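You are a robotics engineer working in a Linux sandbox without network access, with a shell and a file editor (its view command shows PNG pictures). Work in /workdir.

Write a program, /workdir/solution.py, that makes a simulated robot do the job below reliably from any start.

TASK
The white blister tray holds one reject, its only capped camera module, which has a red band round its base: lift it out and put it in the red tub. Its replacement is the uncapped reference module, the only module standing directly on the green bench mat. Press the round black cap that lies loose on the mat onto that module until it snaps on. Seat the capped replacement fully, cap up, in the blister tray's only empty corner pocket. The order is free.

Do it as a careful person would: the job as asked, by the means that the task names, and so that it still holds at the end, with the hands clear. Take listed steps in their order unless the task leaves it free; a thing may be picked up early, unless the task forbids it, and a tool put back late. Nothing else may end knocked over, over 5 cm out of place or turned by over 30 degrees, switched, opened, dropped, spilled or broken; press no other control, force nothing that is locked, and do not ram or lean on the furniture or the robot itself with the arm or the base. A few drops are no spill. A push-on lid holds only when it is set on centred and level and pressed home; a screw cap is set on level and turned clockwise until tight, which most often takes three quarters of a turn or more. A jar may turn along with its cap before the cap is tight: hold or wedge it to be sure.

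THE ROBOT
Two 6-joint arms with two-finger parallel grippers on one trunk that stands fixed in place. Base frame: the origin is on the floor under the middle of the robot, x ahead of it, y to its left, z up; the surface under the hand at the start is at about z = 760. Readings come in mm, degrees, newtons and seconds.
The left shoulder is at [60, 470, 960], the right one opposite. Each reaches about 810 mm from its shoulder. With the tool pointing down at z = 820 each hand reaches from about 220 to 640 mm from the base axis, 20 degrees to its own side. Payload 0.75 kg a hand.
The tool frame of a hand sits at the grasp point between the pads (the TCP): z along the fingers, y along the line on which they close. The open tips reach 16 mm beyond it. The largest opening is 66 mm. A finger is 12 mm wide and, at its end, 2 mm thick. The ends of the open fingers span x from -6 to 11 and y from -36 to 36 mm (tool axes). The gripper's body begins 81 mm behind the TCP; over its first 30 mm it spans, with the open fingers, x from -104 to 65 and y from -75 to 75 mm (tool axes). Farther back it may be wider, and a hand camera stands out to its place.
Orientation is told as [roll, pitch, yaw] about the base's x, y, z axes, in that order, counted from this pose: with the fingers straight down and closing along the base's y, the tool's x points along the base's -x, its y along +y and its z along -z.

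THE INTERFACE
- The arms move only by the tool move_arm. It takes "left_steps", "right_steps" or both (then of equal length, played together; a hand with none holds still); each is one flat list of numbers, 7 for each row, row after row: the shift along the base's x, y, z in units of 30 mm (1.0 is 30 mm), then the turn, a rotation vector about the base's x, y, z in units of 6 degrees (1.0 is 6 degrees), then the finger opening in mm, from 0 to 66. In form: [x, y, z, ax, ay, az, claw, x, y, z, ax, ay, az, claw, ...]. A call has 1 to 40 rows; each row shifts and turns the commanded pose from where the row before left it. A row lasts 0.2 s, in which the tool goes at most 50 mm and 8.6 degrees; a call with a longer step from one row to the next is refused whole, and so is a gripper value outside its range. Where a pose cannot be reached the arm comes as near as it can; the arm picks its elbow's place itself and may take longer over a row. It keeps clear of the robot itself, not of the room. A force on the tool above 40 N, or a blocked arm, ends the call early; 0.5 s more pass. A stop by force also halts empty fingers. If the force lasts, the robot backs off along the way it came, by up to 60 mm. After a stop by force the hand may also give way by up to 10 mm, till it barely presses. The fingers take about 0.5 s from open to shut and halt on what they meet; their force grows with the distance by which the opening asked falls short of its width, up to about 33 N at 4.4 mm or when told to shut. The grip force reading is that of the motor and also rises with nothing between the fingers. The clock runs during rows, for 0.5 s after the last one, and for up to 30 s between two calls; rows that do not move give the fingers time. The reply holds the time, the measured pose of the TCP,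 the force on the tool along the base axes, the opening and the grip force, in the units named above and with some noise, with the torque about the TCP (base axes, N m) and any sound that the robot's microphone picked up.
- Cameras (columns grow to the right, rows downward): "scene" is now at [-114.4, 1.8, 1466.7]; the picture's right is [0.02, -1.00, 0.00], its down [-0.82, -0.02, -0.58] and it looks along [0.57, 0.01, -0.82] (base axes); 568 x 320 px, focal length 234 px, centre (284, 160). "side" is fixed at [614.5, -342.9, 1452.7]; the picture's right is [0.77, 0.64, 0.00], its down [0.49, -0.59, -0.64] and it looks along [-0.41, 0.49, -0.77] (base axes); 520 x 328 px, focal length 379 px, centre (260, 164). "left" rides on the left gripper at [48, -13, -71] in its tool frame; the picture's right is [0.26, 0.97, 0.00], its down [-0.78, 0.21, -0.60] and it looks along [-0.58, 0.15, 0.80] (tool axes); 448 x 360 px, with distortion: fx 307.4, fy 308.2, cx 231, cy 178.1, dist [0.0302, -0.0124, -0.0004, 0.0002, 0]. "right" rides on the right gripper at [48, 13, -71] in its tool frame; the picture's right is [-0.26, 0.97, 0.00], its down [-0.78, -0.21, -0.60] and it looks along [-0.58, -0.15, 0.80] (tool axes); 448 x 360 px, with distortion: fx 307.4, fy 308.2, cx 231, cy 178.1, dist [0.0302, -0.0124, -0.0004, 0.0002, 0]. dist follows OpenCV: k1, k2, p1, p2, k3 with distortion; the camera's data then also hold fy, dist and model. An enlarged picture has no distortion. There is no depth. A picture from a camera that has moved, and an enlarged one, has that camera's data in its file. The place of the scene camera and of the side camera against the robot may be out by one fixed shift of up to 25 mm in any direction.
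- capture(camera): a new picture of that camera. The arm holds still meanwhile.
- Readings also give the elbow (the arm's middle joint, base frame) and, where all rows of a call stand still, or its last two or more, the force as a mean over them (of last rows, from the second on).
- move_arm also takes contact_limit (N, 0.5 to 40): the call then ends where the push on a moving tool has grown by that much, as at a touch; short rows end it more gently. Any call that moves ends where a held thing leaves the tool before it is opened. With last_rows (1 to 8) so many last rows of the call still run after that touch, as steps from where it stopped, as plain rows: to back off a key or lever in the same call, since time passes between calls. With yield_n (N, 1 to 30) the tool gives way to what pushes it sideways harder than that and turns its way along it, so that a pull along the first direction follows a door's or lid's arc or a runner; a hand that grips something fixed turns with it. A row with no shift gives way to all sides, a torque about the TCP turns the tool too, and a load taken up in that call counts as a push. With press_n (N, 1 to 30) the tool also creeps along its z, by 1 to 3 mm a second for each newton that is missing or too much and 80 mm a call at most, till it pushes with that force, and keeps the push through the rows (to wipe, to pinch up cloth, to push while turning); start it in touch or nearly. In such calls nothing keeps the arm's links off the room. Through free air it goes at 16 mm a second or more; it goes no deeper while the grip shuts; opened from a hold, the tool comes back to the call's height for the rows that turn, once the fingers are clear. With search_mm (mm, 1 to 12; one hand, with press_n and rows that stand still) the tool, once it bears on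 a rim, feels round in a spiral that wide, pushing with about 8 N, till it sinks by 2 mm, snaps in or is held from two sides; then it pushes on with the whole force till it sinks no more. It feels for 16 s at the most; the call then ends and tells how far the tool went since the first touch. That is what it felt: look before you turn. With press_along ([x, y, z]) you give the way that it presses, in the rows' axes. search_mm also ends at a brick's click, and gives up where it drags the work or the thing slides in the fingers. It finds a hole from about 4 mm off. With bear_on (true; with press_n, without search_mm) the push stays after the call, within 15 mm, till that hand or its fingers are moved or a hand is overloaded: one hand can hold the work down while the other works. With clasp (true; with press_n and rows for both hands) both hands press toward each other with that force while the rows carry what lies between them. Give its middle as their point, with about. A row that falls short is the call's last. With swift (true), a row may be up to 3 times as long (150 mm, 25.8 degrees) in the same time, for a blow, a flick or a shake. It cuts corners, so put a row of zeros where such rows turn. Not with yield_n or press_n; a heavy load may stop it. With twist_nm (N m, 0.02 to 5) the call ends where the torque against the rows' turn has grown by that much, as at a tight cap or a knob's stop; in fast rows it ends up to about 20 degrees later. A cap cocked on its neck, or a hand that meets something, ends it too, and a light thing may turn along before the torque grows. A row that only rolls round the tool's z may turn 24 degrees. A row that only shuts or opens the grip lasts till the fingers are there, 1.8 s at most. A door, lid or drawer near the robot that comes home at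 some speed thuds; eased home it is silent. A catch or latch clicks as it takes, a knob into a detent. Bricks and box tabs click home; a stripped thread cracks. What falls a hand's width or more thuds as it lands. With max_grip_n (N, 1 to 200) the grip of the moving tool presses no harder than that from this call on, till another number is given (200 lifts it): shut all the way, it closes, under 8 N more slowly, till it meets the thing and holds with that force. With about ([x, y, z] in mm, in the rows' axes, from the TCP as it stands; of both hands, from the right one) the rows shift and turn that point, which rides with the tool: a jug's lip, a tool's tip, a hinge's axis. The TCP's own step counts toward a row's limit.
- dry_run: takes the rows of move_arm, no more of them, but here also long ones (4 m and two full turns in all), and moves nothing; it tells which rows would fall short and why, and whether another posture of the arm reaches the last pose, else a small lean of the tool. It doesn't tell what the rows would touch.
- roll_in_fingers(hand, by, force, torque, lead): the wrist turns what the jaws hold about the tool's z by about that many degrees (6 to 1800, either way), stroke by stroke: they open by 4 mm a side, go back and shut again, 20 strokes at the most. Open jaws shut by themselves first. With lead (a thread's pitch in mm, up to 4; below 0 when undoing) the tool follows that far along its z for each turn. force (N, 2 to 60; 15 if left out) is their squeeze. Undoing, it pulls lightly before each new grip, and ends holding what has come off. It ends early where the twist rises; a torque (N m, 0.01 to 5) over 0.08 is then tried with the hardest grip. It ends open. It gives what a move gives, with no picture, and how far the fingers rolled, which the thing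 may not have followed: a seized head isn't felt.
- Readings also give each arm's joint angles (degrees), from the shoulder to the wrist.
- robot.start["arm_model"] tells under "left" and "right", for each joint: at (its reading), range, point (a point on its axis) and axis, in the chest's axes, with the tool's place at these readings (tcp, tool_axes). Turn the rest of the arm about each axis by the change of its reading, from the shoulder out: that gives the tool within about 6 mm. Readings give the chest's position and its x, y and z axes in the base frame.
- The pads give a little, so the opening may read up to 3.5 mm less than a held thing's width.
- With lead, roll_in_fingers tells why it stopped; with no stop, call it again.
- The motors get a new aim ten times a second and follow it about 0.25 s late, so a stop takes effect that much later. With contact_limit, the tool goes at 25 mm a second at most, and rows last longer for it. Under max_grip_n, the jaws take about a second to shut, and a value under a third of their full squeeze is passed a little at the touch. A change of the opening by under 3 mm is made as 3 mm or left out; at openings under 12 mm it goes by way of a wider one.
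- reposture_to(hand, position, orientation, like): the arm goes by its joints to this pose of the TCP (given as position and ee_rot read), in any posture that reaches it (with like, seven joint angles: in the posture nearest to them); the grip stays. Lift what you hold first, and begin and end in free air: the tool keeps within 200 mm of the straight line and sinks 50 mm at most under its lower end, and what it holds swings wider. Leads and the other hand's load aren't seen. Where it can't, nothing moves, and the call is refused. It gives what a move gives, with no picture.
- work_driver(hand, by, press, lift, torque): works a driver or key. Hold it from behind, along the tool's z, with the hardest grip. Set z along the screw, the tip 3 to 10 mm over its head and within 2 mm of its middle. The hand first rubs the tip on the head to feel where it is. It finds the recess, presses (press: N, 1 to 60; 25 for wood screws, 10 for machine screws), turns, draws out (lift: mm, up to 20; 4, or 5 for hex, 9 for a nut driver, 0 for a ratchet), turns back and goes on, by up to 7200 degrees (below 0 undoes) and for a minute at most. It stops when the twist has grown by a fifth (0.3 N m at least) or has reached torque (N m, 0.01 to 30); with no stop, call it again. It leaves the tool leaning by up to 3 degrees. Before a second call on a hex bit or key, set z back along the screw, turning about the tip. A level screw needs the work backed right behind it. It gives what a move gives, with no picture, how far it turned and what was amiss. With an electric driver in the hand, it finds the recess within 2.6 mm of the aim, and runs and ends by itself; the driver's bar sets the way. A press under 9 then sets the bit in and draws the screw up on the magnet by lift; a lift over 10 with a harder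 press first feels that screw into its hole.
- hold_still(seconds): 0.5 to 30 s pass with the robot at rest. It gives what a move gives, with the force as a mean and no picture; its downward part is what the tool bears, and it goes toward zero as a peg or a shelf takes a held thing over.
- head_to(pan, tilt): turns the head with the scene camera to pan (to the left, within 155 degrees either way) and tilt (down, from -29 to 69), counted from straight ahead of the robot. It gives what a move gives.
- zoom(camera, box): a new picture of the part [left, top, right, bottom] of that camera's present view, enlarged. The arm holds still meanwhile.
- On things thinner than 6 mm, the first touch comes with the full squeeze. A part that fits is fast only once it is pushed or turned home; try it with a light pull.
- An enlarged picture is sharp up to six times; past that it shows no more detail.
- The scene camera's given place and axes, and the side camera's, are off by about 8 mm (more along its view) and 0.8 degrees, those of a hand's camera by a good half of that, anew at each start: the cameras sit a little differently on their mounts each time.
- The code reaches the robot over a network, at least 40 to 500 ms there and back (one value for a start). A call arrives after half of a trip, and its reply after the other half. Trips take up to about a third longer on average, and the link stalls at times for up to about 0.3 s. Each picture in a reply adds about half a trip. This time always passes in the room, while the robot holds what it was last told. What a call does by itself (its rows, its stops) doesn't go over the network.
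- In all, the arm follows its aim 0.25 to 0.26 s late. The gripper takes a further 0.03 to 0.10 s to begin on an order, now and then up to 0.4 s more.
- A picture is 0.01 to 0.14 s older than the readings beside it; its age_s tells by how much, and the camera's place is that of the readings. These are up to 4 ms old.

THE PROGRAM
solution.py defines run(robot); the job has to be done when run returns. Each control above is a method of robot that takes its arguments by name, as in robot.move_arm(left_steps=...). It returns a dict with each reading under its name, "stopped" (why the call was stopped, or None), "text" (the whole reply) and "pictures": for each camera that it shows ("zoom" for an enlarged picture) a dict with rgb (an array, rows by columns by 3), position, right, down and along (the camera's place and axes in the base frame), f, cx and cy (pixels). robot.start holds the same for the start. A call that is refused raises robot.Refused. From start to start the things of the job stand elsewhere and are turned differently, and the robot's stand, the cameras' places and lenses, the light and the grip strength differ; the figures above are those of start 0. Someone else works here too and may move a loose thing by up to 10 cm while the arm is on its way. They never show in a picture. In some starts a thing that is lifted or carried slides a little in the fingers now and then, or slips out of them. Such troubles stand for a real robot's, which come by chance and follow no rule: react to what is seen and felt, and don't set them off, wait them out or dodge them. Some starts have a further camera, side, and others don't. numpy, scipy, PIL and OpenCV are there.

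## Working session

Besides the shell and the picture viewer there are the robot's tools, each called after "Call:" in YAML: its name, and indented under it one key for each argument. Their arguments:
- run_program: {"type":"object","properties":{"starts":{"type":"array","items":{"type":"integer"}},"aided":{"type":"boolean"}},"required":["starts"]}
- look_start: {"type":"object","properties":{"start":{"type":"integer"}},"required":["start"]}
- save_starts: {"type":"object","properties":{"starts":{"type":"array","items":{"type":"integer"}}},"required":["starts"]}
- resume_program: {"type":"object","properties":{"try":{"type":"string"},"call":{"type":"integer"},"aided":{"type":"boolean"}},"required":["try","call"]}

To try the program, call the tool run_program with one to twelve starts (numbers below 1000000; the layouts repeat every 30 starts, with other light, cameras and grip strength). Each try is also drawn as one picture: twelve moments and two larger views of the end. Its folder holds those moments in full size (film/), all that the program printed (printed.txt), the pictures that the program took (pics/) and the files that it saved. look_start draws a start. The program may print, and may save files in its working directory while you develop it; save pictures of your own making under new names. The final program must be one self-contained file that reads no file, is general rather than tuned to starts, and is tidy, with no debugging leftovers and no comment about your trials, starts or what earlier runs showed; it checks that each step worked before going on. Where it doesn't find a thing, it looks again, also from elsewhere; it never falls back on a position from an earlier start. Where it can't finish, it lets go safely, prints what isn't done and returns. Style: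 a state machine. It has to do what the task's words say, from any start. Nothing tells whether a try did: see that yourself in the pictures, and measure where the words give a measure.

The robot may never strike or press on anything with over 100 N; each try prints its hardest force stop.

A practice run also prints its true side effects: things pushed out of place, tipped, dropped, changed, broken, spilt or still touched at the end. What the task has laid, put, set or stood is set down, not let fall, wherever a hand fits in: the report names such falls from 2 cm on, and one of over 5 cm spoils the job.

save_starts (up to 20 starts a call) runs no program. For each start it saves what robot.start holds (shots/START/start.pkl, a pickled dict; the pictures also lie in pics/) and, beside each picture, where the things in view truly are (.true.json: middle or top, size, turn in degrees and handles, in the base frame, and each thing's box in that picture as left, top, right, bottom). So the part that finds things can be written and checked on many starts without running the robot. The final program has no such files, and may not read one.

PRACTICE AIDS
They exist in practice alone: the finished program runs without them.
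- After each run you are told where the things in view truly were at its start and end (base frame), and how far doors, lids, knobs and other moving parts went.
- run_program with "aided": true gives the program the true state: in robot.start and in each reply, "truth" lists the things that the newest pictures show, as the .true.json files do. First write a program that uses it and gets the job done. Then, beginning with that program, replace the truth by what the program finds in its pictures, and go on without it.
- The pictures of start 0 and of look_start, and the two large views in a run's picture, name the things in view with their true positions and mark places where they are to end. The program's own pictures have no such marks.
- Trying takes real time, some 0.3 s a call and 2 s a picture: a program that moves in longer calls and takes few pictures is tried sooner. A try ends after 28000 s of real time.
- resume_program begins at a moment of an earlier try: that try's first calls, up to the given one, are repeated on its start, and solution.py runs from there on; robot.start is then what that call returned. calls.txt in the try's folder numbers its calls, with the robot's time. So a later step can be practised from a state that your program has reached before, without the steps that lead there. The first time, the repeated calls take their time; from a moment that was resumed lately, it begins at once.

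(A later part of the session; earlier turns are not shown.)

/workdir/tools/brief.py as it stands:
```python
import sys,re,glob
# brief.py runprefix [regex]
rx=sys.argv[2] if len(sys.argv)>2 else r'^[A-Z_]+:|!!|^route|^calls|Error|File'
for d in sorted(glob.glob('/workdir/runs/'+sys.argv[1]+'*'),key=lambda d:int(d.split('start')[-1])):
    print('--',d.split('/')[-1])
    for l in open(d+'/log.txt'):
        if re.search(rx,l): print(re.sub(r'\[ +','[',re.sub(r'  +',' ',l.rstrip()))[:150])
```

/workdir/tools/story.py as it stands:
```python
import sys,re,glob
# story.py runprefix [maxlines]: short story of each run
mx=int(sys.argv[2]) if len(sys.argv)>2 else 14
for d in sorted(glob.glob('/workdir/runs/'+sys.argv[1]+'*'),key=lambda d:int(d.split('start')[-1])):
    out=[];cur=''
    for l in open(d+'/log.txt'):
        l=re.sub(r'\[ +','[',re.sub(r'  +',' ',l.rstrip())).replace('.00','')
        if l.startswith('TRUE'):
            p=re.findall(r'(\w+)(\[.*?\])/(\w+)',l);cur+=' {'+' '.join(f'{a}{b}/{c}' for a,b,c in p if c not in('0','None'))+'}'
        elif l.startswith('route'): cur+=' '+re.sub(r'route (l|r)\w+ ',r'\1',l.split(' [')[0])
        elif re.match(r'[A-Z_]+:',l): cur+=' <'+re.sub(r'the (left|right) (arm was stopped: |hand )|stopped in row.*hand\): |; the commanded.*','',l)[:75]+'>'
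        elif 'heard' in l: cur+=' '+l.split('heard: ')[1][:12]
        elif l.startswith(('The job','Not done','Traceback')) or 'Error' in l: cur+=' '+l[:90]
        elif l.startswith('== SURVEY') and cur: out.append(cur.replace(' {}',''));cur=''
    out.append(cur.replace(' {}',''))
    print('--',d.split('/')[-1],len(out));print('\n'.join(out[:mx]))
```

```bash
cd /workdir; python3 tools/brief.py 029 'greys|seated\?|identify|band|tub |tray |push|TRUE' | cut -c1-190 | head -230
```

```text
-- 029_start31
 tub [284.70 124.42 759.98] 0.92 [0.0, 1.0, 0.49]
 identify loose cap [(array([426.00, 95.00]), 0.36), (array([403.50, 183.50]), 0.75)]
 identify uncapped module [(array([426.00, 95.00]), 0.58)]
 greys [0.17, 0.19, 0.55]
 seated? (0, 3) 0.77 [-0.63 -0.22 23.05]
TRUE rou[420 180 766]/0 ref[443 91 770]/0 red[382 -103 771]/0 rej[298 120 777]/0
 band 0.0 grip [4.07 -0.51 16.79] 2 23.8
 push 3 [440.80 82.30 792.60] [-2.30 0.70 7.30] False
 push 6 [440.60 82.70 792.10] [-0.90 -0.20 12.80] False
 push 9 [440.20 83.20 791.10] [-0.90 0.50 16.00] True
 tub [284.63 124.25 759.98] 0.92 [0.1, 0.96, 0.5]
 identify capped module [(array([432.00, 93.50]), 0.77)]
TRUE rou[445 89 777]/0 ref[445 89 770]/0 red[382 -103 771]/0 rej[298 120 777]/0
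 band 0.77 grip [5.74 -0.30 16.10] 0 23.5
 tray [495.18 -130.07 777.15] [-0.05 -0.00 1.00] [712, 180, 42, 391, 32, -273, 652, 146, 87] 0.81
 push 3 [382.20 -46.60 791.20] [-7.30 12.50 10.70] False
 tub [284.70 124.36 759.99] 0.92 [0.0, 0.89, 0.49]
 identify capped module []
 seated? (0, 5) 0.79 [0.34 -1.17 23.05]
TRUE rou[385 -41 778]/0 ref[385 -41 771]/0 red[385 -108 771]/0 rej[298 120 777]/0
 tray [499.48 -151.26 763.57] [0.03 0.02 1.00] [1797, 1372, 1201, 970, 720, 353, 1436, 1073, 952] 0.86
 tub [301.02 105.14 757.72] 0.22 [1.0, 1.0, 1.0]
 tub [284.89 124.84 759.98] 0.92 [0.0, 0.94, 0.5]
 identify capped module []
 seated? (0, 5) 0.79 [0.35 -1.18 23.05]
TRUE rou[385 -40 778]/0 ref[385 -40 771]/0 red[299 120 774]/0 rej[298 120 777]/0
-- 029_start32
 tub [373.74 -2.10 760.00] 0.93 [0.07, 1.0, 0.27]
 identify loose cap [(array([496.50, 11.00]), 0.4), (array([523.50, 83.00]), 0.71)]
 identify uncapped module [(array([496.50, 11.00]), 0.64)]
 greys [0.15, 0.15, 0.48]
 seated? (0, 3) 0.76 [-0.97 -0.25 23.05]
TRUE rou[520 80 766]/0 ref[496 7 770]/0 red[482 -203 771]/0 rej[369 -6 777]/0
 band 0.0 grip [3.22 -0.70 16.46] 4 23.8
 push 3 [488.00 5.60 784.20] [-10.10 7.70 7.50] False
 push 6 [488.10 5.90 783.10] [-10.40 9.10 12.50] True
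 tub [373.49 -2.08 760.00] 0.94 [0.07, 1.0, 0.25]
 identify capped module [(array([501.00, 8.00]), 0.81)]
TRUE rou[497 3 777]/0 ref[497 3 770]/0 red[482 -203 771]/0 rej[369 -6 777]/0
 band 0.75 grip [6.05 0.20 17.62] 0 25.2
 tray [590.34 -232.86 763.55] [0.03 -0.04 1.00] [401, 223, 248, 473, 249, 209, 290, 129, 204] 0.9
 push 3 [483.50 -142.60 792.10] [3.10 3.30 11.70] False
 tub [373.62 -2.11 760.00] 0.94 [0.05, 1.0, 0.23]
 identify capped module []
 seated? (0, 5) 0.77 [0.79 0.77 23.05]
TRUE rou[485 -134 778]/0 ref[485 -134 771]/0 red[483 -202 771]/0 rej[369 -6 777]/0
 tray [589.52 -227.10 768.12] [0.03 -0.04 1.00] [1835, 1098, 1156, 1249, 643, 532, 1443, 770, 805] 0.85
 tub [364.54 -11.95 765.47] 0.35 [1.0, 1.0, 0.11]
 tub [373.65 -2.14 760.00] 0.94 [0.08, 0.97, 0.27]
 identify capped module []
 seated? (0, 5) 0.77 [0.77 0.74 23.05]
TRUE rou[485 -134 778]/0 ref[485 -134 771]/0 red[369 -9 774]/0 rej[369 -6 777]/0
-- 029_start34
 tub [349.20 81.88 759.99] 0.93 [0.16, 0.78, 0.44]
 identify loose cap [(array([478.50, 36.50]), 0.35), (array([411.00, 176.00]), 0.73)]
 identify uncapped module [(array([478.50, 36.50]), 0.76)]
 greys [0.2, 0.22, 0.55]
 seated? (0, 3) 0.76 [0.09 -0.35 23.05]
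TRUE rou[420 180 766]/0 ref[488 40 770]/0 red[382 -103 771]/0 rej[354 84 777]/0
 band 0.0 grip [8.13 0.33 15.87] 5 23.6
 push 3 [494.30 47.20 797.30] [-1.20 -0.40 8.20] False
 push 6 [494.20 47.40 796.90] [-0.30 0.10 12.10] False
 push 9 [493.70 47.90 795.80] [0.90 -1.80 16.10] True
 tub [349.21 81.90 759.99] 0.93 [0.16, 0.78, 0.42]
 identify capped module [(array([484.50, 39.50]), 0.72)]
TRUE rou[490 42 777]/0 ref[490 42 770]/0 red[382 -103 771]/0 rej[354 84 777]/0
 tub [349.20 81.92 759.99] 0.93 [0.18, 0.78, 0.4]
 identify capped module [(array([487.50, 41.00]), 0.73)]
TRUE rou[493 45 777]/0 ref[493 45 770]/0 red[382 -103 771]/0 rej[354 84 777]/0
 band 0.77 grip [7.44 -0.13 17.51] 0 23.6
 tray [505.43 -121.46 760.39] [0.05 0.03 1.00] [726, -107, -50, 343, -328, -448, 651, -119, -17] 0.83
 push 3 [383.10 -29.20 794.80] [7.30 -10.80 12.70] False
 tub [349.23 81.89 759.99] 0.93 [0.27, 0.78, 0.44]
 identify capped module []
 seated? (0, 5) 0.82 [-1.35 0.62 23.05]
TRUE rou[380 -34 778]/0 ref[380 -34 771]/0 red[381 -103 771]/0 rej[354 84 777]/0
 tray [499.73 -135.15 756.74] [0.05 -0.02 1.00] [1778, 1364, 1156, 1137, 859, 459, 1369, 1007, 843] 0.87
 tub [361.30 87.86 755.51] 0.35 [1.0, 1.0, 0.62]
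 tub [349.40 82.02 759.99] 0.91 [0.18, 0.78, 0.47]
 identify capped module []
 seated? (0, 5) 0.8 [-1.33 0.60 23.05]
TRUE rou[380 -34 778]/0 ref[380 -34 771]/0 red[360 82 774]/0 rej[354 84 777]/0
-- 029_start36
 tub [365.79 108.44 759.99] 0.91 [0.03, 0.86, 0.73]
 identify loose cap [(array([486.00, 186.50]), 0.45), (array([475.50, 137.00]), 0.76)]
 identify uncapped module [(array([486.00, 186.50]), 0.56)]
 greys [0.16, 0.17, 0.54]
 seated? (0, 3) 0.78 [-1.96 -0.01 23.05]
TRUE rou[470 130 766]/0 ref[481 178 770]/0 red[432 -153 771]/0 rej[362 100 777]/0
 band 0.0 grip [3.88 0.24 15.24] 7 25.7
 push 3 [485.50 183.40 788.60] [-13.20 6.30 8.80] False
 push 6 [485.20 183.40 787.00] [-7.70 2.80 10.80] True
 tub [365.50 108.40 759.99] 0.91 [0.02, 0.87, 0.73]
 identify capped module [(array([492.00, 185.00]), 0.75)]
TRUE rou[484 177 777]/0 ref[484 177 770]/0 red[432 -153 771]/0 rej[362 100 777]/0
 band 0.63 grip [5.50 -0.37 18.09] 0 23.5
 tray [551.62 -156.51 763.34] [0.04 -0.02 1.00] [700, -30, 174, 201, -405, -347, 614, -36, 202] 0.73
 push 3 [435.20 -73.10 788.00] [11.60 -17.20 13.30] False
 tub [365.46 108.27 759.99] 0.9 [0.02, 0.86, 0.7]
 identify capped module []
 seated? (0, 5) 0.79 [-0.69 -0.51 23.05]
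TRUE rou[433 -86 778]/0 ref[433 -86 771]/0 red[432 -153 771]/0 rej[362 100 777]/0
 tray [555.52 -165.97 771.14] [-0.03 0.09 1.00] [2626, 1949, 2065, 1599, 1110, 956, 2198, 1585, 1727] 0.85
 tub [359.22 92.07 747.03] 0.25 [0.99, 0.99, 0.43]
 tub [365.54 108.31 759.99] 0.91 [0.01, 0.83, 0.7]
 identify capped module []
 seated? (0, 5) 0.79 [-0.71 -0.51 23.05]
TRUE rou[433 -86 778]/0 ref[433 -86 771]/0 red[364 95 774]/0 rej[362 100 777]/0
-- 029_start38
 tub [388.11 160.30 759.99] 0.94 [0.0, 1.0, 0.45]
 identify loose cap [(array([534.00, 198.50]), 0.46), (array([484.50, 249.50]), 0.81)]
 identify uncapped module [(array([534.00, 198.50]), 0.63)]
 greys [0.14, 0.15, 0.46]
 seated? (0, 3) 0.79 [-0.50 -0.35 23.05]
TRUE rou[470 230 766]/0 ref[520 179 770]/0 red[432 -53 771]/0 rej[372 141 777]/0
 band 0.0 grip [5.26 -0.58 16.79] 2 25.3
 push 3 [520.00 179.50 793.30] [2.00 -2.60 7.00] False
 push 6 [519.60 180.00 792.10] [1.50 -0.30 10.50] False
 push 9 [518.80 180.70 789.50] [9.40 -7.20 16.90] True
 tub [388.12 160.25 759.99] 0.94 [0.0, 1.0, 0.45]
 identify capped module [(array([537.00, 201.50]), 0.8)]
TRUE rou[521 180 777]/0 ref[521 180 770]/0 red[432 -53 771]/0 rej[372 141 777]/0
 band 0.93 grip [7.01 -0.36 17.22] 0 25.3
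 tray [555.19 -74.79 769.47] [-0.01 0.01 1.00] [782, 346, 191, 129, -102, -460, 682, 285, 199] 0.67
 push 3 [434.50 11.00 793.60] [-6.00 8.20 12.80] False
 tub [388.14 160.25 759.99] 0.94 [0.0, 1.0, 0.46]
 identify capped module []
 seated? (0, 5) 0.8 [1.85 -1.88 23.05]
TRUE rou[435 11 778]/0 ref[435 11 771]/0 red[433 -55 771]/0 rej[372 141 777]/0
 tray [557.19 -79.08 768.12] [-0.02 0.01 1.00] [2122, 846, 1498, 1585, 410, 998, 1660, 481, 1084] 0.85
 tub [388.11 160.35 759.99] 0.94 [0.0, 1.0, 0.46]
 identify capped module []
TRUE rou[435 11 778]/0 ref[435 11 771]/0 red[434 -56 771]/0 rej[372 141 777]/0
 tray [557.31 -79.45 767.94] [-0.02 0.01 1.00] [2088, 815, 1504, 1553, 387, 1000, 1626, 440, 1094] 0.85
 tub [379.93 136.38 753.70] 0.37 [1.0, 1.0, 0.39]
 tub [388.28 160.14 759.99] 0.93 [0.0, 1.0, 0.45]
 identify capped module []
 seated? (0, 5) 0.78 [1.85 -1.86 23.05]
TRUE rou[435 11 778]/0 ref[435 11 771]/0 red[371 134 774]/0 rej[372 141 777]/0
-- 029_start40
 tub [327.17 99.12 760.00] 0.91 [0.08, 0.88, 0.5]
 identify loose cap [(array([454.50, 138.50]), 0.37), (array([406.50, 185.00]), 0.82)]
 identify uncapped module [(array([454.50, 138.50]), 0.62)]
 greys [0.19, 0.2, 0.59]
 seated? (0, 3) 0.78 [-0.01 -0.06 23.05]
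TRUE rou[420 180 766]/0 ref[469 133 770]/0 red[382 -103 771]/0 rej[335 94 777]/0
 band 0.0 grip [4.25 -0.29 16.85] 0 23.5
 push 3 [472.80 137.40 789.40] [-7.50 5.00 8.30] False
 push 6 [472.50 137.70 789.20] [-7.60 6.00 12.50] False
 push 9 [472.40 138.20 788.20] [4.50 -3.60 16.70] True
 tub [327.32 99.12 760.00] 0.91 [0.08, 0.82, 0.56]
 identify capped module [(array([462.00, 138.50]), 0.82)]
TRUE rou[472 131 777]/0 ref[472 131 770]/0 red[382 -103 771]/0 rej[335 94 777]/0
 band 0.74 grip [4.27 -0.32 16.87] 1 23.5
 tray [505.15 -89.93 769.63] [0.04 -0.03 1.00] [918, 362, 319, 929, 362, 225, 659, 145, 178] 0.77
 push 3 [386.20 -32.30 789.10] [10.90 -14.10 13.70] False
 tub [327.42 99.23 760.01] 0.92 [0.08, 0.75, 0.59]
 identify capped module []
 seated? (0, 5) 0.8 [0.82 -1.55 23.05]
TRUE rou[383 -39 778]/0 ref[383 -39 771]/0 red[382 -105 771]/0 rej[335 94 777]/0
 tray [499.50 -126.31 767.67] [-0.00 0.04 1.00] [222, 81, -274, -301, -254, -877, 123, -24, -278] 0.87
 tub [334.77 88.09 753.77] 0.29 [0.95, 0.94, 0.55]
 tub [327.51 99.30 760.01] 0.9 [0.08, 0.77, 0.53]
 identify capped module []
 seated? (0, 5) 0.8 [0.82 -1.54 23.05]
TRUE rou[383 -39 778]/0 ref[383 -39 771]/0 red[337 93 774]/0 rej[335 94 777]/0
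-- 029_start41
 tub [388.93 49.83 759.98] 0.92 [0.18, 1.0, 0.24]
 identify loose cap [(array([313.50, 161.00]), 0.42), (array([436.50, 179.00]), 0.86)]
 identify uncapped module [(array([313.50, 161.00]), 0.73)]
 greys [0.15, 0.16, 0.49]
 seated? (0, 3) 0.79 [-2.43 0.20 23.05]
TRUE rou[420 180 766]/0 ref[297 163 770]/0 red[382 -103 771]/0 rej[368 49 777]/0
 band 0.0 grip [2.94 -0.67 16.94] 5 23.7
 push 3 [297.20 172.50 792.50] [-3.80 6.30 6.00] False
 push 6 [297.50 173.00 791.50] [-2.10 -0.40 12.50] False
 push 9 [297.10 173.10 790.40] [-2.00 -1.50 15.00] True
 tub [388.92 49.83 759.98] 0.91 [0.32, 1.0, 0.28]
 identify capped module [(array([318.00, 164.00]), 0.81)]
TRUE rou[299 164 777]/0 ref[299 164 770]/0 red[382 -103 771]/0 rej[368 49 777]/0
 band 0.88 grip [4.12 -0.23 17.83] 0 23.5
 tray [496.27 -111.83 774.24] [0.03 0.02 1.00] [621, 525, 490, 76, 112, -47, 514, 455, 437] 0.74
 push 3 [382.30 -33.00 794.20] [-1.00 -0.80 12.60] False
 tub [388.76 49.82 759.98] 0.92 [0.19, 1.0, 0.5]
 identify capped module []
 seated? (0, 5) 0.78 [-1.15 -1.74 23.05]
TRUE rou[384 -39 778]/0 ref[384 -39 771]/0 red[383 -105 771]/0 rej[368 49 777]/0
 tray [497.41 -132.41 771.97] [0.03 -0.02 1.00] [1616, 1255, 1218, 1149, 915, 736, 1331, 1001, 934] 0.84
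 tub [369.39 43.66 766.33] 0.35 [1.0, 1.0, 0.78]
 tub [388.76 50.03 759.98] 0.92 [0.2, 1.0, 0.2]
 identify capped module []
 seated? (0, 5) 0.78 [-1.13 -1.73 23.05]
TRUE rou[384 -39 778]/0 ref[384 -39 771]/0 red[368 47 774]/0 rej[368 49 777]/0
-- 029_start44
 tub [353.25 40.80 760.00] 0.88 [0.02, 0.91, 0.72]
 identify loose cap [(array([411.00, 146.00]), 0.42), (array([481.50, 96.50]), 0.79)]
 identify uncapped module [(array([411.00, 146.00]), 0.7)]
 greys [0.14, 0.14, 0.53]
 seated? (0, 3) 0.78 [-0.84 -0.25 23.05]
TRUE rou[470 80 766]/0 ref[399 130 770]/0 red[432 -203 771]/0 rej[340 25 777]/0
 band 0.0 grip [0.92 -0.03 17.89] 1 23.8
 push 3 [395.40 133.30 789.40] [-6.90 7.40 6.60] False
 push 6 [395.20 133.70 789.00] [-1.80 0.60 13.10] False
 push 9 [394.20 135.10 787.20] [-2.20 1.00 13.00] True
 tub [353.16 40.79 760.00] 0.89 [0.0, 0.91, 0.71]
 identify capped module [(array([415.50, 147.50]), 0.81)]
TRUE rou[401 131 777]/0 ref[401 131 770]/0 red[432 -203 771]/0 rej[340 25 777]/0
 tub [353.19 40.80 760.00] 0.89 [0.06, 0.91, 0.71]
 identify capped module [(array([478.50, 9.50]), 0.77)]
TRUE rou[465 -6 777]/0 ref[465 -6 770]/0 red[432 -203 771]/0 rej[340 25 777]/0
 band 0.71 grip [5.87 0.49 17.56] 0 24.5
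 tray [549.36 -216.03 782.48] [-0.03 -0.04 1.00] [697, 911, 288, 440, 778, -92, 569, 681, 271] 0.86
 push 3 [434.00 -131.20 796.00] [0.80 -0.10 14.50] False
 tub [353.18 40.80 760.00] 0.89 [0.02, 0.92, 0.71]
 identify capped module []
 seated? (0, 5) 0.8 [1.13 0.28 23.05]
TRUE rou[435 -132 778]/0 ref[435 -132 771]/0 red[433 -200 771]/0 rej[340 25 777]/0
 tray [550.43 -205.23 783.13] [-0.02 -0.05 1.00] [2495, 1285, 1820, 1629, 558, 972, 2024, 947, 1428] 0.82
 tub [337.36 36.27 774.07] 0.37 [1.0, 1.0, 0.3]
 tub [353.26 40.79 760.00] 0.89 [0.07, 0.9, 0.71]
 identify capped module []
 seated? (0, 5) 0.79 [1.13 0.35 23.05]
TRUE rou[435 -132 778]/0 ref[435 -132 771]/0 red[344 23 774]/0 rej[340 25 777]/0
-- 029_start45
 tub [320.43 67.10 760.00] 0.93 [0.18, 0.96, 0.57]
 identify loose cap [(array([457.50, -40.00]), 0.38), (array([415.50, 75.50]), 0.72)]
 identify uncapped module [(array([457.50, -40.00]), 0.7)]
 greys [0.17, 0.18, 0.67]
 seated? (0, 3) 0.8 [-1.73 0.43 23.05]
```

Call:
run_program:
  starts: [30,33,35,37,39,42,43,46,48,49]
  aided: true

```text
start 30: the program ran to its end; ended at 271 s after 220 calls; force stops 0; side effects: none; picture: runs/030_start30/film.png
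truly, at the start (base frame, mm): red-banded reject module middle [432.0, -153.0, 771.0], turned -90.0 degrees; reject tub middle [326.0, 44.0, 777.0], turned -179.0 degrees; reference module middle [406.0, 35.0, 770.0], turned -52.0 degrees; fourth end pocket top [432.0, -86.0, 761.0], turned 90.0 degrees; round cap middle [432.0, -153.0, 778.0], turned -90.0 degrees; camera module middle [432.0, -220.0, 771.0], turned 90.0 degrees; camera module middle [431.0, -255.0, 771.0], turned 89.0 degrees; camera module middle [466.0, -221.0, 771.0], turned 88.0 degrees; camera module middle [466.0, -254.0, 771.0], turned 85.0 degrees; camera module middle [499.0, -187.0, 771.0], turned 98.0 degrees; camera module middle [500.0, -154.0, 771.0], turned 88.0 degrees; camera module middle [500.0, -221.0, 771.0], turned 93.0 degrees; round cap middle [470.0, 130.0, 766.0], turned -90.0 degrees; camera module middle [500.0, -120.0, 771.0], turned 90.0 degrees; camera module middle [500.0, -255.0, 771.0], turned 97.0 degrees; camera module middle [533.0, -187.0, 771.0], turned 98.0 degrees
truly, at the end (base frame, mm): red-banded reject module middle [328.0, 44.0, 774.0], turned -86.0 degrees; reject tub middle [326.0, 44.0, 777.0], turned -179.0 degrees; reference module middle [436.0, -82.0, 771.0], turned 32.0 degrees; fourth end pocket top [434.0, -84.0, 761.0], turned 89.0 degrees; camera module middle [432.0, -252.0, 771.0], turned 88.0 degrees; camera module middle [433.0, -218.0, 771.0], turned 89.0 degrees; camera module middle [466.0, -253.0, 771.0], turned 85.0 degrees; camera module middle [467.0, -219.0, 771.0], turned 87.0 degrees; camera module middle [500.0, -253.0, 771.0], turned 96.0 degrees; camera module middle [501.0, -219.0, 771.0], turned 93.0 degrees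; camera module middle [534.0, -253.0, 771.0], turned 85.0 degrees; camera module middle [500.0, -185.0, 771.0], turned 98.0 degrees; camera module middle [535.0, -220.0, 771.0], turned 89.0 degrees; round cap middle [328.0, 44.0, 781.0], turned -86.0 degrees; camera module middle [501.0, -152.0, 771.0], turned 88.0 degrees; camera module middle [568.0, -253.0, 771.0], turned 90.0 degrees

start 33: the program ran to its end; ended at 241 s after 154 calls; force stops 0; side effects: none; picture: runs/030_start33/film.png
truly, at the start (base frame, mm): red-banded reject module middle [432.0, -153.0, 771.0], turned -90.0 degrees; reject tub middle [366.0, 79.0, 777.0], turned 25.0 degrees; reference module middle [515.0, 64.0, 770.0], turned 44.0 degrees; fourth end pocket top [432.0, -86.0, 761.0], turned 90.0 degrees; round cap middle [432.0, -153.0, 778.0], turned -90.0 degrees; camera module middle [432.0, -220.0, 771.0], turned 90.0 degrees; camera module middle [466.0, -221.0, 771.0], turned 88.0 degrees; camera module middle [500.0, -154.0, 771.0], turned 88.0 degrees; camera module middle [431.0, -255.0, 771.0], turned 89.0 degrees; camera module middle [500.0, -120.0, 771.0], turned 90.0 degrees; camera module middle [499.0, -187.0, 771.0], turned 98.0 degrees; camera module middle [499.0, -86.0, 771.0], turned 91.0 degrees; camera module middle [466.0, -254.0, 771.0], turned 85.0 degrees; camera module middle [500.0, -221.0, 771.0], turned 93.0 degrees; camera module middle [533.0, -154.0, 771.0], turned 95.0 degrees; camera module middle [534.0, -119.0, 771.0], turned 90.0 degrees
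truly, at the end (base frame, mm): red-banded reject module middle [367.0, 78.0, 774.0], turned -87.0 degrees; reject tub middle [366.0, 79.0, 777.0], turned 25.0 degrees; reference module middle [434.0, -89.0, 771.0], turned 27.0 degrees; fourth end pocket top [433.0, -87.0, 761.0], turned 90.0 degrees; camera module middle [433.0, -256.0, 771.0], turned 89.0 degrees; camera module middle [433.0, -222.0, 771.0], turned 90.0 degrees; camera module middle [467.0, -256.0, 771.0], turned 85.0 degrees; camera module middle [467.0, -222.0, 771.0], turned 88.0 degrees; camera module middle [501.0, -256.0, 771.0], turned 97.0 degrees; camera module middle [501.0, -222.0, 771.0], turned 93.0 degrees; camera module middle [535.0, -255.0, 771.0], turned 86.0 degrees; camera module middle [500.0, -188.0, 771.0], turned 98.0 degrees; round cap middle [367.0, 78.0, 781.0], turned -87.0 degrees; camera module middle [535.0, -222.0, 771.0], turned 90.0 degrees; camera module middle [501.0, -155.0, 771.0], turned 88.0 degrees; round cap middle [434.0, -89.0, 778.0], turned -99.0 degrees

start 35: the program ran to its end; ended at 154 s after 148 calls; force stops 0; side effects: none; picture: runs/030_start35/film.png
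truly, at the start (base frame, mm): red-banded reject module middle [432.0, -153.0, 771.0], turned -90.0 degrees; reject tub middle [335.0, 30.0, 777.0], turned -59.0 degrees; reference module middle [463.0, -7.0, 770.0], turned -32.0 degrees; fourth end pocket top [432.0, -86.0, 761.0], turned 90.0 degrees; round cap middle [432.0, -153.0, 778.0], turned -90.0 degrees; camera module middle [432.0, -220.0, 771.0], turned 90.0 degrees; camera module middle [431.0, -254.0, 771.0], turned 89.0 degrees; camera module middle [466.0, -221.0, 771.0], turned 88.0 degrees; camera module middle [500.0, -120.0, 771.0], turned 90.0 degrees; camera module middle [500.0, -154.0, 771.0], turned 88.0 degrees; camera module middle [499.0, -86.0, 771.0], turned 91.0 degrees; camera module middle [499.0, -187.0, 771.0], turned 98.0 degrees; camera module middle [466.0, -254.0, 771.0], turned 85.0 degrees; camera module middle [500.0, -221.0, 771.0], turned 93.0 degrees; camera module middle [533.0, -154.0, 771.0], turned 95.0 degrees; camera module middle [534.0, -119.0, 771.0], turned 90.0 degrees
truly, at the end (base frame, mm): red-banded reject module middle [337.0, 27.0, 774.0], turned -72.0 degrees; reject tub middle [335.0, 30.0, 777.0], turned -59.0 degrees; reference module middle [437.0, -81.0, 771.0], turned -23.0 degrees; fourth end pocket top [436.0, -82.0, 761.0], turned 89.0 degrees; camera module middle [432.0, -250.0, 771.0], turned 88.0 degrees; camera module middle [433.0, -216.0, 771.0], turned 89.0 degrees; camera module middle [467.0, -251.0, 771.0], turned 85.0 degrees; camera module middle [467.0, -217.0, 771.0], turned 87.0 degrees; camera module middle [501.0, -252.0, 771.0], turned 96.0 degrees; camera module middle [501.0, -218.0, 771.0], turned 92.0 degrees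; camera module middle [534.0, -252.0, 771.0], turned 85.0 degrees; camera module middle [501.0, -184.0, 771.0], turned 97.0 degrees; camera module middle [535.0, -218.0, 771.0], turned 89.0 degrees; camera module middle [502.0, -151.0, 771.0], turned 87.0 degrees; camera module middle [568.0, -252.0, 771.0], turned 90.0 degrees; camera module middle [535.0, -185.0, 771.0], turned 97.0 degrees

start 37: the program ran to its end; ended at 224 s after 229 calls; force stops 0; side effects: none; picture: runs/030_start37/film.png
truly, at the start (base frame, mm): red-banded reject module middle [432.0, -153.0, 771.0], turned -90.0 degrees; reject tub middle [345.0, 36.0, 777.0], turned 151.0 degrees; reference module middle [463.0, -21.0, 770.0], turned -51.0 degrees; fourth end pocket top [432.0, -86.0, 761.0], turned 90.0 degrees; round cap middle [470.0, 130.0, 766.0], turned -90.0 degrees; round cap middle [432.0, -153.0, 778.0], turned -90.0 degrees; camera module middle [432.0, -220.0, 771.0], turned 90.0 degrees; camera module middle [431.0, -254.0, 771.0], turned 89.0 degrees; camera module middle [466.0, -221.0, 771.0], turned 88.0 degrees; camera module middle [500.0, -154.0, 771.0], turned 88.0 degrees; camera module middle [466.0, -254.0, 771.0], turned 85.0 degrees; camera module middle [500.0, -120.0, 771.0], turned 90.0 degrees; camera module middle [499.0, -187.0, 771.0], turned 98.0 degrees; camera module middle [499.0, -86.0, 771.0], turned 91.0 degrees; camera module middle [500.0, -221.0, 771.0], turned 93.0 degrees; camera module middle [500.0, -255.0, 771.0], turned 97.0 degrees
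truly, at the end (base frame, mm): red-banded reject module middle [349.0, 36.0, 774.0], turned -71.0 degrees; reject tub middle [345.0, 36.0, 777.0], turned 151.0 degrees; reference module middle [433.0, -87.0, 771.0], turned -48.0 degrees; fourth end pocket top [433.0, -86.0, 761.0], turned 90.0 degrees; camera module middle [432.0, -255.0, 771.0], turned 89.0 degrees; camera module middle [432.0, -221.0, 771.0], turned 90.0 degrees; camera module middle [466.0, -255.0, 771.0], turned 85.0 degrees; camera module middle [467.0, -221.0, 771.0], turned 88.0 degrees; camera module middle [500.0, -255.0, 771.0], turned 97.0 degrees; camera module middle [500.0, -221.0, 771.0], turned 93.0 degrees; camera module middle [534.0, -255.0, 771.0], turned 86.0 degrees; camera module middle [500.0, -187.0, 771.0], turned 98.0 degrees; camera module middle [534.0, -221.0, 771.0], turned 90.0 degrees; camera module middle [500.0, -154.0, 771.0], turned 88.0 degrees; round cap middle [433.0, -87.0, 778.0], turned -94.0 degrees; camera module middle [568.0, -255.0, 771.0], turned 91.0 degrees

start 39: the program ran to its end; ended at 198 s after 155 calls; force stops 0; side effects: none; picture: runs/030_start39/film.png
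truly, at the start (base frame, mm): red-banded reject module middle [382.0, -203.0, 771.0], turned -90.0 degrees; reject tub middle [316.0, 27.0, 777.0], turned -125.0 degrees; reference module middle [319.0, -100.0, 770.0], turned -128.0 degrees; fourth end pocket top [382.0, -136.0, 761.0], turned 90.0 degrees; round cap middle [420.0, 80.0, 766.0], turned -90.0 degrees; camera module middle [450.0, -305.0, 771.0], turned 97.0 degrees; camera module middle [416.0, -304.0, 771.0], turned 85.0 degrees; camera module middle [450.0, -271.0, 771.0], turned 93.0 degrees; camera module middle [483.0, -304.0, 771.0], turned 86.0 degrees; camera module middle [416.0, -271.0, 771.0], turned 88.0 degrees; camera module middle [484.0, -271.0, 771.0], turned 90.0 degrees; camera module middle [381.0, -304.0, 771.0], turned 89.0 degrees; camera module middle [382.0, -270.0, 771.0], turned 90.0 degrees; camera module middle [449.0, -237.0, 771.0], turned 98.0 degrees; camera module middle [517.0, -304.0, 771.0], turned 91.0 degrees; camera module middle [483.0, -237.0, 771.0], turned 98.0 degrees
truly, at the end (base frame, mm): red-banded reject module middle [316.0, 28.0, 774.0], turned -75.0 degrees; reject tub middle [316.0, 27.0, 777.0], turned -125.0 degrees; reference module middle [386.0, -132.0, 771.0], turned -142.0 degrees; fourth end pocket top [385.0, -133.0, 761.0], turned 89.0 degrees; camera module middle [382.0, -301.0, 771.0], turned 88.0 degrees; camera module middle [383.0, -267.0, 771.0], turned 89.0 degrees; camera module middle [417.0, -302.0, 771.0], turned 85.0 degrees; camera module middle [417.0, -268.0, 771.0], turned 87.0 degrees; camera module middle [451.0, -302.0, 771.0], turned 96.0 degrees; camera module middle [451.0, -268.0, 771.0], turned 93.0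 degrees; camera module middle [451.0, -234.0, 771.0], turned 98.0 degrees; camera module middle [484.0, -302.0, 771.0], turned 85.0 degrees; camera module middle [485.0, -269.0, 771.0], turned 89.0 degrees; camera module middle [451.0, -201.0, 771.0], turned 88.0 degrees; round cap middle [386.0, -132.0, 778.0], turned -126.0 degrees; camera module middle [484.0, -235.0, 771.0], turned 97.0 degrees

start 42: the program ran to its end; ended at 265 s after 178 calls; force stops 0; side effects: none; picture: runs/030_start42/film.png
truly, at the start (base frame, mm): red-banded reject module middle [382.0, -203.0, 771.0], turned -90.0 degrees; reject tub middle [307.0, 25.0, 777.0], turned -52.0 degrees; reference module middle [498.0, 50.0, 770.0], turned 11.0 degrees; fourth end pocket top [382.0, -136.0, 761.0], turned 90.0 degrees; round cap middle [382.0, -203.0, 778.0], turned -90.0 degrees; camera module middle [449.0, -136.0, 771.0], turned 91.0 degrees; camera module middle [450.0, -170.0, 771.0], turned 90.0 degrees; camera module middle [450.0, -204.0, 771.0], turned 88.0 degrees; camera module middle [382.0, -270.0, 771.0], turned 90.0 degrees; camera module middle [483.0, -136.0, 771.0], turned 89.0 degrees; camera module middle [449.0, -237.0, 771.0], turned 98.0 degrees; camera module middle [416.0, -271.0, 771.0], turned 88.0 degrees; camera module middle [484.0, -169.0, 771.0], turned 90.0 degrees; camera module middle [483.0, -204.0, 771.0], turned 95.0 degrees; camera module middle [381.0, -305.0, 771.0], turned 89.0 degrees; camera module middle [450.0, -271.0, 771.0], turned 93.0 degrees
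truly, at the end (base frame, mm): red-banded reject module middle [310.0, 20.0, 774.0], turned -67.0 degrees; reject tub middle [307.0, 25.0, 777.0], turned -52.0 degrees; reference module middle [386.0, -131.0, 771.0], turned -33.0 degrees; fourth end pocket top [385.0, -133.0, 761.0], turned 89.0 degrees; camera module middle [382.0, -302.0, 771.0], turned 88.0 degrees; camera module middle [383.0, -267.0, 771.0], turned 89.0 degrees; camera module middle [417.0, -302.0, 771.0], turned 85.0 degrees; camera module middle [417.0, -268.0, 771.0], turned 87.0 degrees; camera module middle [451.0, -302.0, 771.0], turned 96.0 degrees; camera module middle [451.0, -268.0, 771.0], turned 93.0 degrees; camera module middle [451.0, -235.0, 771.0], turned 98.0 degrees; camera module middle [484.0, -302.0, 771.0], turned 85.0 degrees; camera module middle [485.0, -269.0, 771.0], turned 89.0 degrees; camera module middle [452.0, -201.0, 771.0], turned 88.0 degrees; round cap middle [386.0, -131.0, 778.0], turned -133.0 degrees; camera module middle [484.0, -235.0, 771.0], turned 97.0 degrees

start 43: the program ran to its end; ended at 200 s after 179 calls; force stops 0; side effects: none; picture: runs/030_start43/film.png
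truly, at the start (base frame, mm): red-banded reject module middle [382.0, -3.0, 771.0], turned -90.0 degrees; reject tub middle [307.0, 215.0, 777.0], turned -131.0 degrees; reference module middle [474.0, 231.0, 770.0], turned 85.0 degrees; fourth end pocket top [382.0, 64.0, 761.0], turned 90.0 degrees; round cap middle [382.0, -3.0, 778.0], turned -90.0 degrees; camera module middle [382.0, -70.0, 771.0], turned 90.0 degrees; camera module middle [381.0, -105.0, 771.0], turned 89.0 degrees; camera module middle [416.0, -71.0, 771.0], turned 88.0 degrees; camera module middle [416.0, -104.0, 771.0], turned 85.0 degrees; camera module middle [450.0, -71.0, 771.0], turned 93.0 degrees; camera module middle [449.0, -37.0, 771.0], turned 98.0 degrees; camera module middle [450.0, -105.0, 771.0], turned 97.0 degrees; camera module middle [450.0, -4.0, 771.0], turned 88.0 degrees; camera module middle [450.0, 30.0, 771.0], turned 90.0 degrees; camera module middle [484.0, -71.0, 771.0], turned 90.0 degrees; camera module middle [483.0, -37.0, 771.0], turned 98.0 degrees
truly, at the end (base frame, mm): red-banded reject module middle [307.0, 213.0, 774.0], turned -86.0 degrees; reject tub middle [307.0, 215.0, 777.0], turned -131.0 degrees; reference module middle [385.0, 62.0, 771.0], turned 65.0 degrees; fourth end pocket top [384.0, 63.0, 761.0], turned 90.0 degrees; round cap middle [307.0, 213.0, 781.0], turned -86.0 degrees; camera module middle [383.0, -106.0, 771.0], turned 89.0 degrees; camera module middle [418.0, -106.0, 771.0], turned 85.0 degrees; round cap middle [385.0, 62.0, 778.0], turned -112.0 degrees; camera module middle [383.0, -72.0, 771.0], turned 90.0 degrees; camera module middle [451.0, -106.0, 771.0], turned 97.0 degrees; camera module middle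 [418.0, -72.0, 771.0], turned 88.0 degrees; round cap middle [592.0, -466.0, 770.0], turned -90.0 degrees; camera module middle [485.0, -105.0, 771.0], turned 86.0 degrees; cap tub middle [600.0, -485.0, 785.0], turned -90.0 degrees; round cap middle [594.0, -500.0, 770.0], turned -90.0 degrees; camera module middle [451.0, 63.0, 771.0], turned 91.0 degrees

start 46: the program ran to its end; ended at 176 s after 160 calls; force stops 0; side effects: none; picture: runs/030_start46/film.png
truly, at the start (base frame, mm): red-banded reject module middle [432.0, -153.0, 771.0], turned -90.0 degrees; reject tub middle [328.0, -34.0, 777.0], turned -14.0 degrees; reference module middle [493.0, 40.0, 770.0], turned -90.0 degrees; fourth end pocket top [432.0, -86.0, 761.0], turned 90.0 degrees; round cap middle [470.0, 130.0, 766.0], turned -90.0 degrees; camera module middle [499.0, -86.0, 771.0], turned 91.0 degrees; round cap middle [432.0, -153.0, 778.0], turned -90.0 degrees; camera module middle [533.0, -86.0, 771.0], turned 89.0 degrees; camera module middle [500.0, -120.0, 771.0], turned 90.0 degrees; camera module middle [534.0, -119.0, 771.0], turned 90.0 degrees; camera module middle [567.0, -86.0, 771.0], turned 85.0 degrees; camera module middle [432.0, -220.0, 771.0], turned 90.0 degrees; camera module middle [500.0, -154.0, 771.0], turned 88.0 degrees; camera module middle [431.0, -254.0, 771.0], turned 89.0 degrees; camera module middle [567.0, -120.0, 771.0], turned 90.0 degrees; camera module middle [466.0, -221.0, 771.0], turned 88.0 degrees
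truly, at the end (base frame, mm): red-banded reject module middle [329.0, -35.0, 774.0], turned -63.0 degrees; reject tub middle [328.0, -34.0, 777.0], turned -15.0 degrees; reference module middle [433.0, -83.0, 771.0], turned -93.0 degrees; fourth end pocket top [432.0, -85.0, 761.0], turned 90.0 degrees; camera module middle [431.0, -253.0, 771.0], turned 89.0 degrees; camera module middle [431.0, -219.0, 771.0], turned 90.0 degrees; camera module middle [465.0, -253.0, 771.0], turned 85.0 degrees; camera module middle [465.0, -220.0, 771.0], turned 88.0 degrees; camera module middle [499.0, -254.0, 771.0], turned 97.0 degrees; camera module middle [499.0, -220.0, 771.0], turned 93.0 degrees; camera module middle [533.0, -253.0, 771.0], turned 86.0 degrees; camera module middle [499.0, -186.0, 771.0], turned 98.0 degrees; camera module middle [533.0, -220.0, 771.0], turned 89.0 degrees; camera module middle [499.0, -153.0, 771.0], turned 88.0 degrees; round cap middle [433.0, -83.0, 778.0], turned -75.0 degrees; camera module middle [566.0, -254.0, 771.0], turned 91.0 degrees

start 48: the program ran to its end; ended at 206 s after 178 calls; force stops 0; side effects: none; picture: runs/030_start48/film.png
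truly, at the start (base frame, mm): red-banded reject module middle [482.0, -153.0, 771.0], turned -90.0 degrees; reject tub middle [381.0, -7.0, 777.0], turned -80.0 degrees; reference module middle [500.0, 189.0, 770.0], turned 164.0 degrees; fourth end pocket top [482.0, -86.0, 761.0], turned 90.0 degrees; round cap middle [482.0, -153.0, 778.0], turned -90.0 degrees; round cap middle [520.0, 130.0, 766.0], turned -90.0 degrees; camera module middle [482.0, -220.0, 771.0], turned 90.0 degrees; camera module middle [481.0, -255.0, 771.0], turned 89.0 degrees; camera module middle [516.0, -221.0, 771.0], turned 88.0 degrees; camera module middle [516.0, -254.0, 771.0], turned 85.0 degrees; camera module middle [550.0, -154.0, 771.0], turned 88.0 degrees; camera module middle [550.0, -120.0, 771.0], turned 90.0 degrees; camera module middle [549.0, -187.0, 771.0], turned 98.0 degrees; camera module middle [549.0, -86.0, 771.0], turned 91.0 degrees; camera module middle [550.0, -221.0, 771.0], turned 93.0 degrees; camera module middle [550.0, -255.0, 771.0], turned 97.0 degrees
truly, at the end (base frame, mm): red-banded reject module middle [385.0, -6.0, 774.0], turned -62.0 degrees; reject tub middle [381.0, -7.0, 777.0], turned -80.0 degrees; reference module middle [485.0, -83.0, 771.0], turned 122.0 degrees; fourth end pocket top [483.0, -85.0, 761.0], turned 90.0 degrees; camera module middle [482.0, -254.0, 771.0], turned 89.0 degrees; camera module middle [482.0, -219.0, 771.0], turned 90.0 degrees; camera module middle [516.0, -254.0, 771.0], turned 85.0 degrees; camera module middle [517.0, -220.0, 771.0], turned 88.0 degrees; camera module middle [550.0, -254.0, 771.0], turned 96.0 degrees; camera module middle [550.0, -220.0, 771.0], turned 93.0 degrees;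 camera module middle [550.0, -186.0, 771.0], turned 98.0 degrees; camera module middle [584.0, -254.0, 771.0], turned 86.0 degrees; camera module middle [584.0, -220.0, 771.0], turned 89.0 degrees; round cap middle [485.0, -83.0, 778.0], turned -113.0 degrees; camera module middle [550.0, -153.0, 771.0], turned 88.0 degrees; camera module middle [584.0, -186.0, 771.0], turned 97.0 degrees

start 49: the program ran to its end; ended at 329 s after 236 calls; force stops 0; side effects: none; picture: runs/030_start49/film.png
truly, at the start (base frame, mm): red-banded reject module middle [382.0, -103.0, 771.0], turned -90.0 degrees; reject tub middle [427.0, 72.0, 777.0], turned 34.0 degrees; reference module middle [483.0, 211.0, 770.0], turned 153.0 degrees; fourth end pocket top [382.0, -36.0, 761.0], turned 90.0 degrees; round cap middle [382.0, -103.0, 778.0], turned -90.0 degrees; camera module middle [382.0, -170.0, 771.0], turned 90.0 degrees; camera module middle [381.0, -204.0, 771.0], turned 89.0 degrees; camera module middle [416.0, -171.0, 771.0], turned 88.0 degrees; round cap middle [420.0, 180.0, 766.0], turned -90.0 degrees; camera module middle [416.0, -204.0, 771.0], turned 85.0 degrees; camera module middle [449.0, -137.0, 771.0], turned 98.0 degrees; camera module middle [450.0, -104.0, 771.0], turned 88.0 degrees; camera module middle [450.0, -171.0, 771.0], turned 93.0 degrees; camera module middle [450.0, -70.0, 771.0], turned 90.0 degrees; camera module middle [450.0, -205.0, 771.0], turned 97.0 degrees; camera module middle [449.0, -36.0, 771.0], turned 91.0 degrees
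truly, at the end (base frame, mm): red-banded reject module middle [424.0, 68.0, 774.0], turned -109.0 degrees; reject tub middle [427.0, 72.0, 777.0], turned 34.0 degrees; reference module middle [384.0, -38.0, 771.0], turned 131.0 degrees; fourth end pocket top [382.0, -37.0, 761.0], turned 90.0 degrees; camera module middle [382.0, -205.0, 771.0], turned 89.0 degrees; camera module middle [416.0, -205.0, 771.0], turned 85.0 degrees; camera module middle [382.0, -171.0, 771.0], turned 90.0 degrees; camera module middle [450.0, -205.0, 771.0], turned 97.0 degrees; camera module middle [416.0, -171.0, 771.0], turned 88.0 degrees; camera module middle [450.0, -171.0, 771.0], turned 93.0 degrees; camera module middle [484.0, -205.0, 771.0], turned 86.0 degrees; camera module middle [450.0, -137.0, 771.0], turned 98.0 degrees; camera module middle [484.0, -171.0, 771.0], turned 90.0 degrees; camera module middle [518.0, -205.0, 771.0], turned 91.0 degrees; camera module middle [483.0, -138.0, 771.0], turned 98.0 degrees; camera module middle [450.0, -104.0, 771.0], turned 88.0 degrees
```

```bash
cd /workdir; python3 tools/story.py 030 14; cat tmp/spy.py; cat tmp/expQ.py
```

```text
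-- 030_start30 6
 l1.5 PRESS_CAP snap
 l2.3 SET_ASIDE
 r0.6 SEAT
 r1.5 DISCARD <PICK_UP: the held thing left the tool>
 r1.5 DISCARD
 The job is done.
-- 030_start33 4
 l0.3 PRESS_CAP snap
 l4.4 SEAT
 r3.1 DISCARD
 The job is done.
-- 030_start35 4
 l0.2 PRESS_CAP snap
 r0.2 SEAT
 r1.5 DISCARD
 The job is done.
-- 030_start37 5
 l0.6 PRESS_CAP snap
 r0.4 SEAT
 l9.8 SEAT
 r1.3 DISCARD
 The job is done.
-- 030_start39 4
 l0.2 PRESS_CAP snap
 r0.0 SEAT
 r0.7 DISCARD
 The job is done.
-- 030_start42 5
 l0.2 PRESS_CAP snap
 l0.2 SET_ASIDE
 r0.0 SEAT
 r1.5 DISCARD
 The job is done.
-- 030_start43 5
 l0.1 PRESS_CAP snap
 l0.1 SEAT
 l1.2 DISCARD <PICK_UP: the held thing left the tool>
 l1.2 DISCARD
 The job is done.
-- 030_start46 4
 l0.0 PRESS_CAP snap
 r6.6 SEAT
 r1.4 DISCARD
 The job is done.
-- 030_start48 5
 l0.0 PRESS_CAP snap
 l0.0 SET_ASIDE
 r16.4 SEAT
 r1.1 DISCARD
 The job is done.
-- 030_start49 5
 l0.0 PRESS_CAP <PRESS_CAP: the cap was not heard to snap on>
 l0.0 PRESS_CAP snap
 l0.0 SEAT
 r2.6 DISCARD
 The job is done.
import pickle,traceback,time
np.set_printoptions(precision=2,suppress=True,linewidth=200,sign=' ',floatmode='fixed')
_out=open('log.txt','w')
def print(*a,**k):
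    _out.write(' '.join(str(x) for x in a)+'\n');_out.flush()
class Spy:
    def __init__(s,robot): s.r=robot;s.start=robot.start;s.T={};s.log=[];s.tag='';s.n=0;s.note(robot.start);s.Refused=robot.Refused
    def note(s,rep):
        tr=rep.get('truth') or []
        if isinstance(tr,dict): tr=tr['things']
        s.truth=tr
        for t in tr:
            n=t['name'];c=t.get('centre',t.get('top'))
            if n=='round cap' and (c[0]>590 or any(u['name'].startswith('red-') and np.linalg.norm(np.subtract(u['centre'],c))<9 for u in tr)): continue
            if n!='camera module': s.T[n]=np.array(c);s.T[n+' tilt']=t.get('tilt')
    def rel(s,a='reference module',b='round cap'):
        if a in s.T and b in s.T: return f"T{(s.T[b]-s.T[a]).astype(int)} {s.T[a+' tilt']} {s.T[b+' tilt']}"
        return ''
    def __getattr__(s,name):
        def f(**k):
            s.n+=1
            rep=getattr(s.r,name)(**k);s.note(rep)
            for c,p in rep.get('pictures',{}).items(): s.log.append(dict(tag=f"{s.tag} {k.get('camera')}",pic=p,truth=s.truth,n=s.n))
            for l in rep['text'].split('\n'):
                if l.startswith('heard'): print('   !!',s.n,l)
            if rep.get('stopped'): print('   !! stopped',s.n,rep['stopped'])
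            return rep
        return f
    def save(s): pickle.dump((None,s.T,s.log),open('data.pkl','wb'))
def run(robot):
    robot=Spy(robot)
    try: Job(robot).run()
    except Exception: print(traceback.format_exc())
    finally: print('calls',robot.n,'pics',len(robot.log),'cpu',round(time.process_time()));robot.save()
_lo=Job.look_over
def _look_over(self):
    try: return _lo(self)
    finally:
        T=self.robot.T
        print('TRUE',*[f"{k[:3]}{T[k].astype(int)}/{T[k+' tilt']}" for k in ('round cap','reference module','red-banded reject module','reject tub') if k in T])
Job.look_over=_look_over
_sp=Hand.spot_tray
def _spot(self,view,tray,place):
    g=tray.moved(self.shift);self.robot.log[-1]['tray']=(np.packbits(view.hidden>0),g.origin,g.axes)
    return _sp(self,view,tray,place)
Hand.spot_tray=_spot
import os
_rng=np.random.default_rng(int.from_bytes(os.urandom(4),'little'))
_count={}
_play=Arm.play
def _play2(self,commands,**o):
    tag=self.robot.tag
    load=getattr(self,'load',None)
    if load and not o and tag in('PICK_UP','PRESS_CAP','SEAT','DISCARD'):
        a,b=self.kin.forward(self.command)[0].origin,self.kin.forward(commands[-1])[0].origin
        key=load.shape is CAP and 'cap' or (_job[0].seated and 'reject' or 'repl')
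        far=np.linalg.norm(a-b)
        if far>6 and _count.get(key,0)<1 and _rng.random()<(0.3 if far>35 else 0.2):
            _count[key]=_count.get(key,0)+1
            r=int(_rng.integers(0,len(commands)))
            mv=self.robot.move_arm
            def move(**k):
                n=self.side+'_steps';rows=np.array(k[n]).reshape(-1,7)[:r+2];rows=np.r_[rows,[[0]*7]];rows[min(r,len(rows)-1):,6]=36
                rep=dict(mv(**{n:[float(x) for x in rows.ravel()]}));rep['stopped']=f'INJECTED {key} {tag} at {np.round(rep[self.side+"_position"])}'
                return rep
            self.robot.move_arm=move
            try: return _play(self,commands)
            finally: del self.robot.move_arm
    return _play(self,commands,**o)
Arm.play=_play2
_job=[]
_init=Job.__init__
def _init2(self,r): _job.append(self);_init(self,r)
Job.__init__=_init2
```

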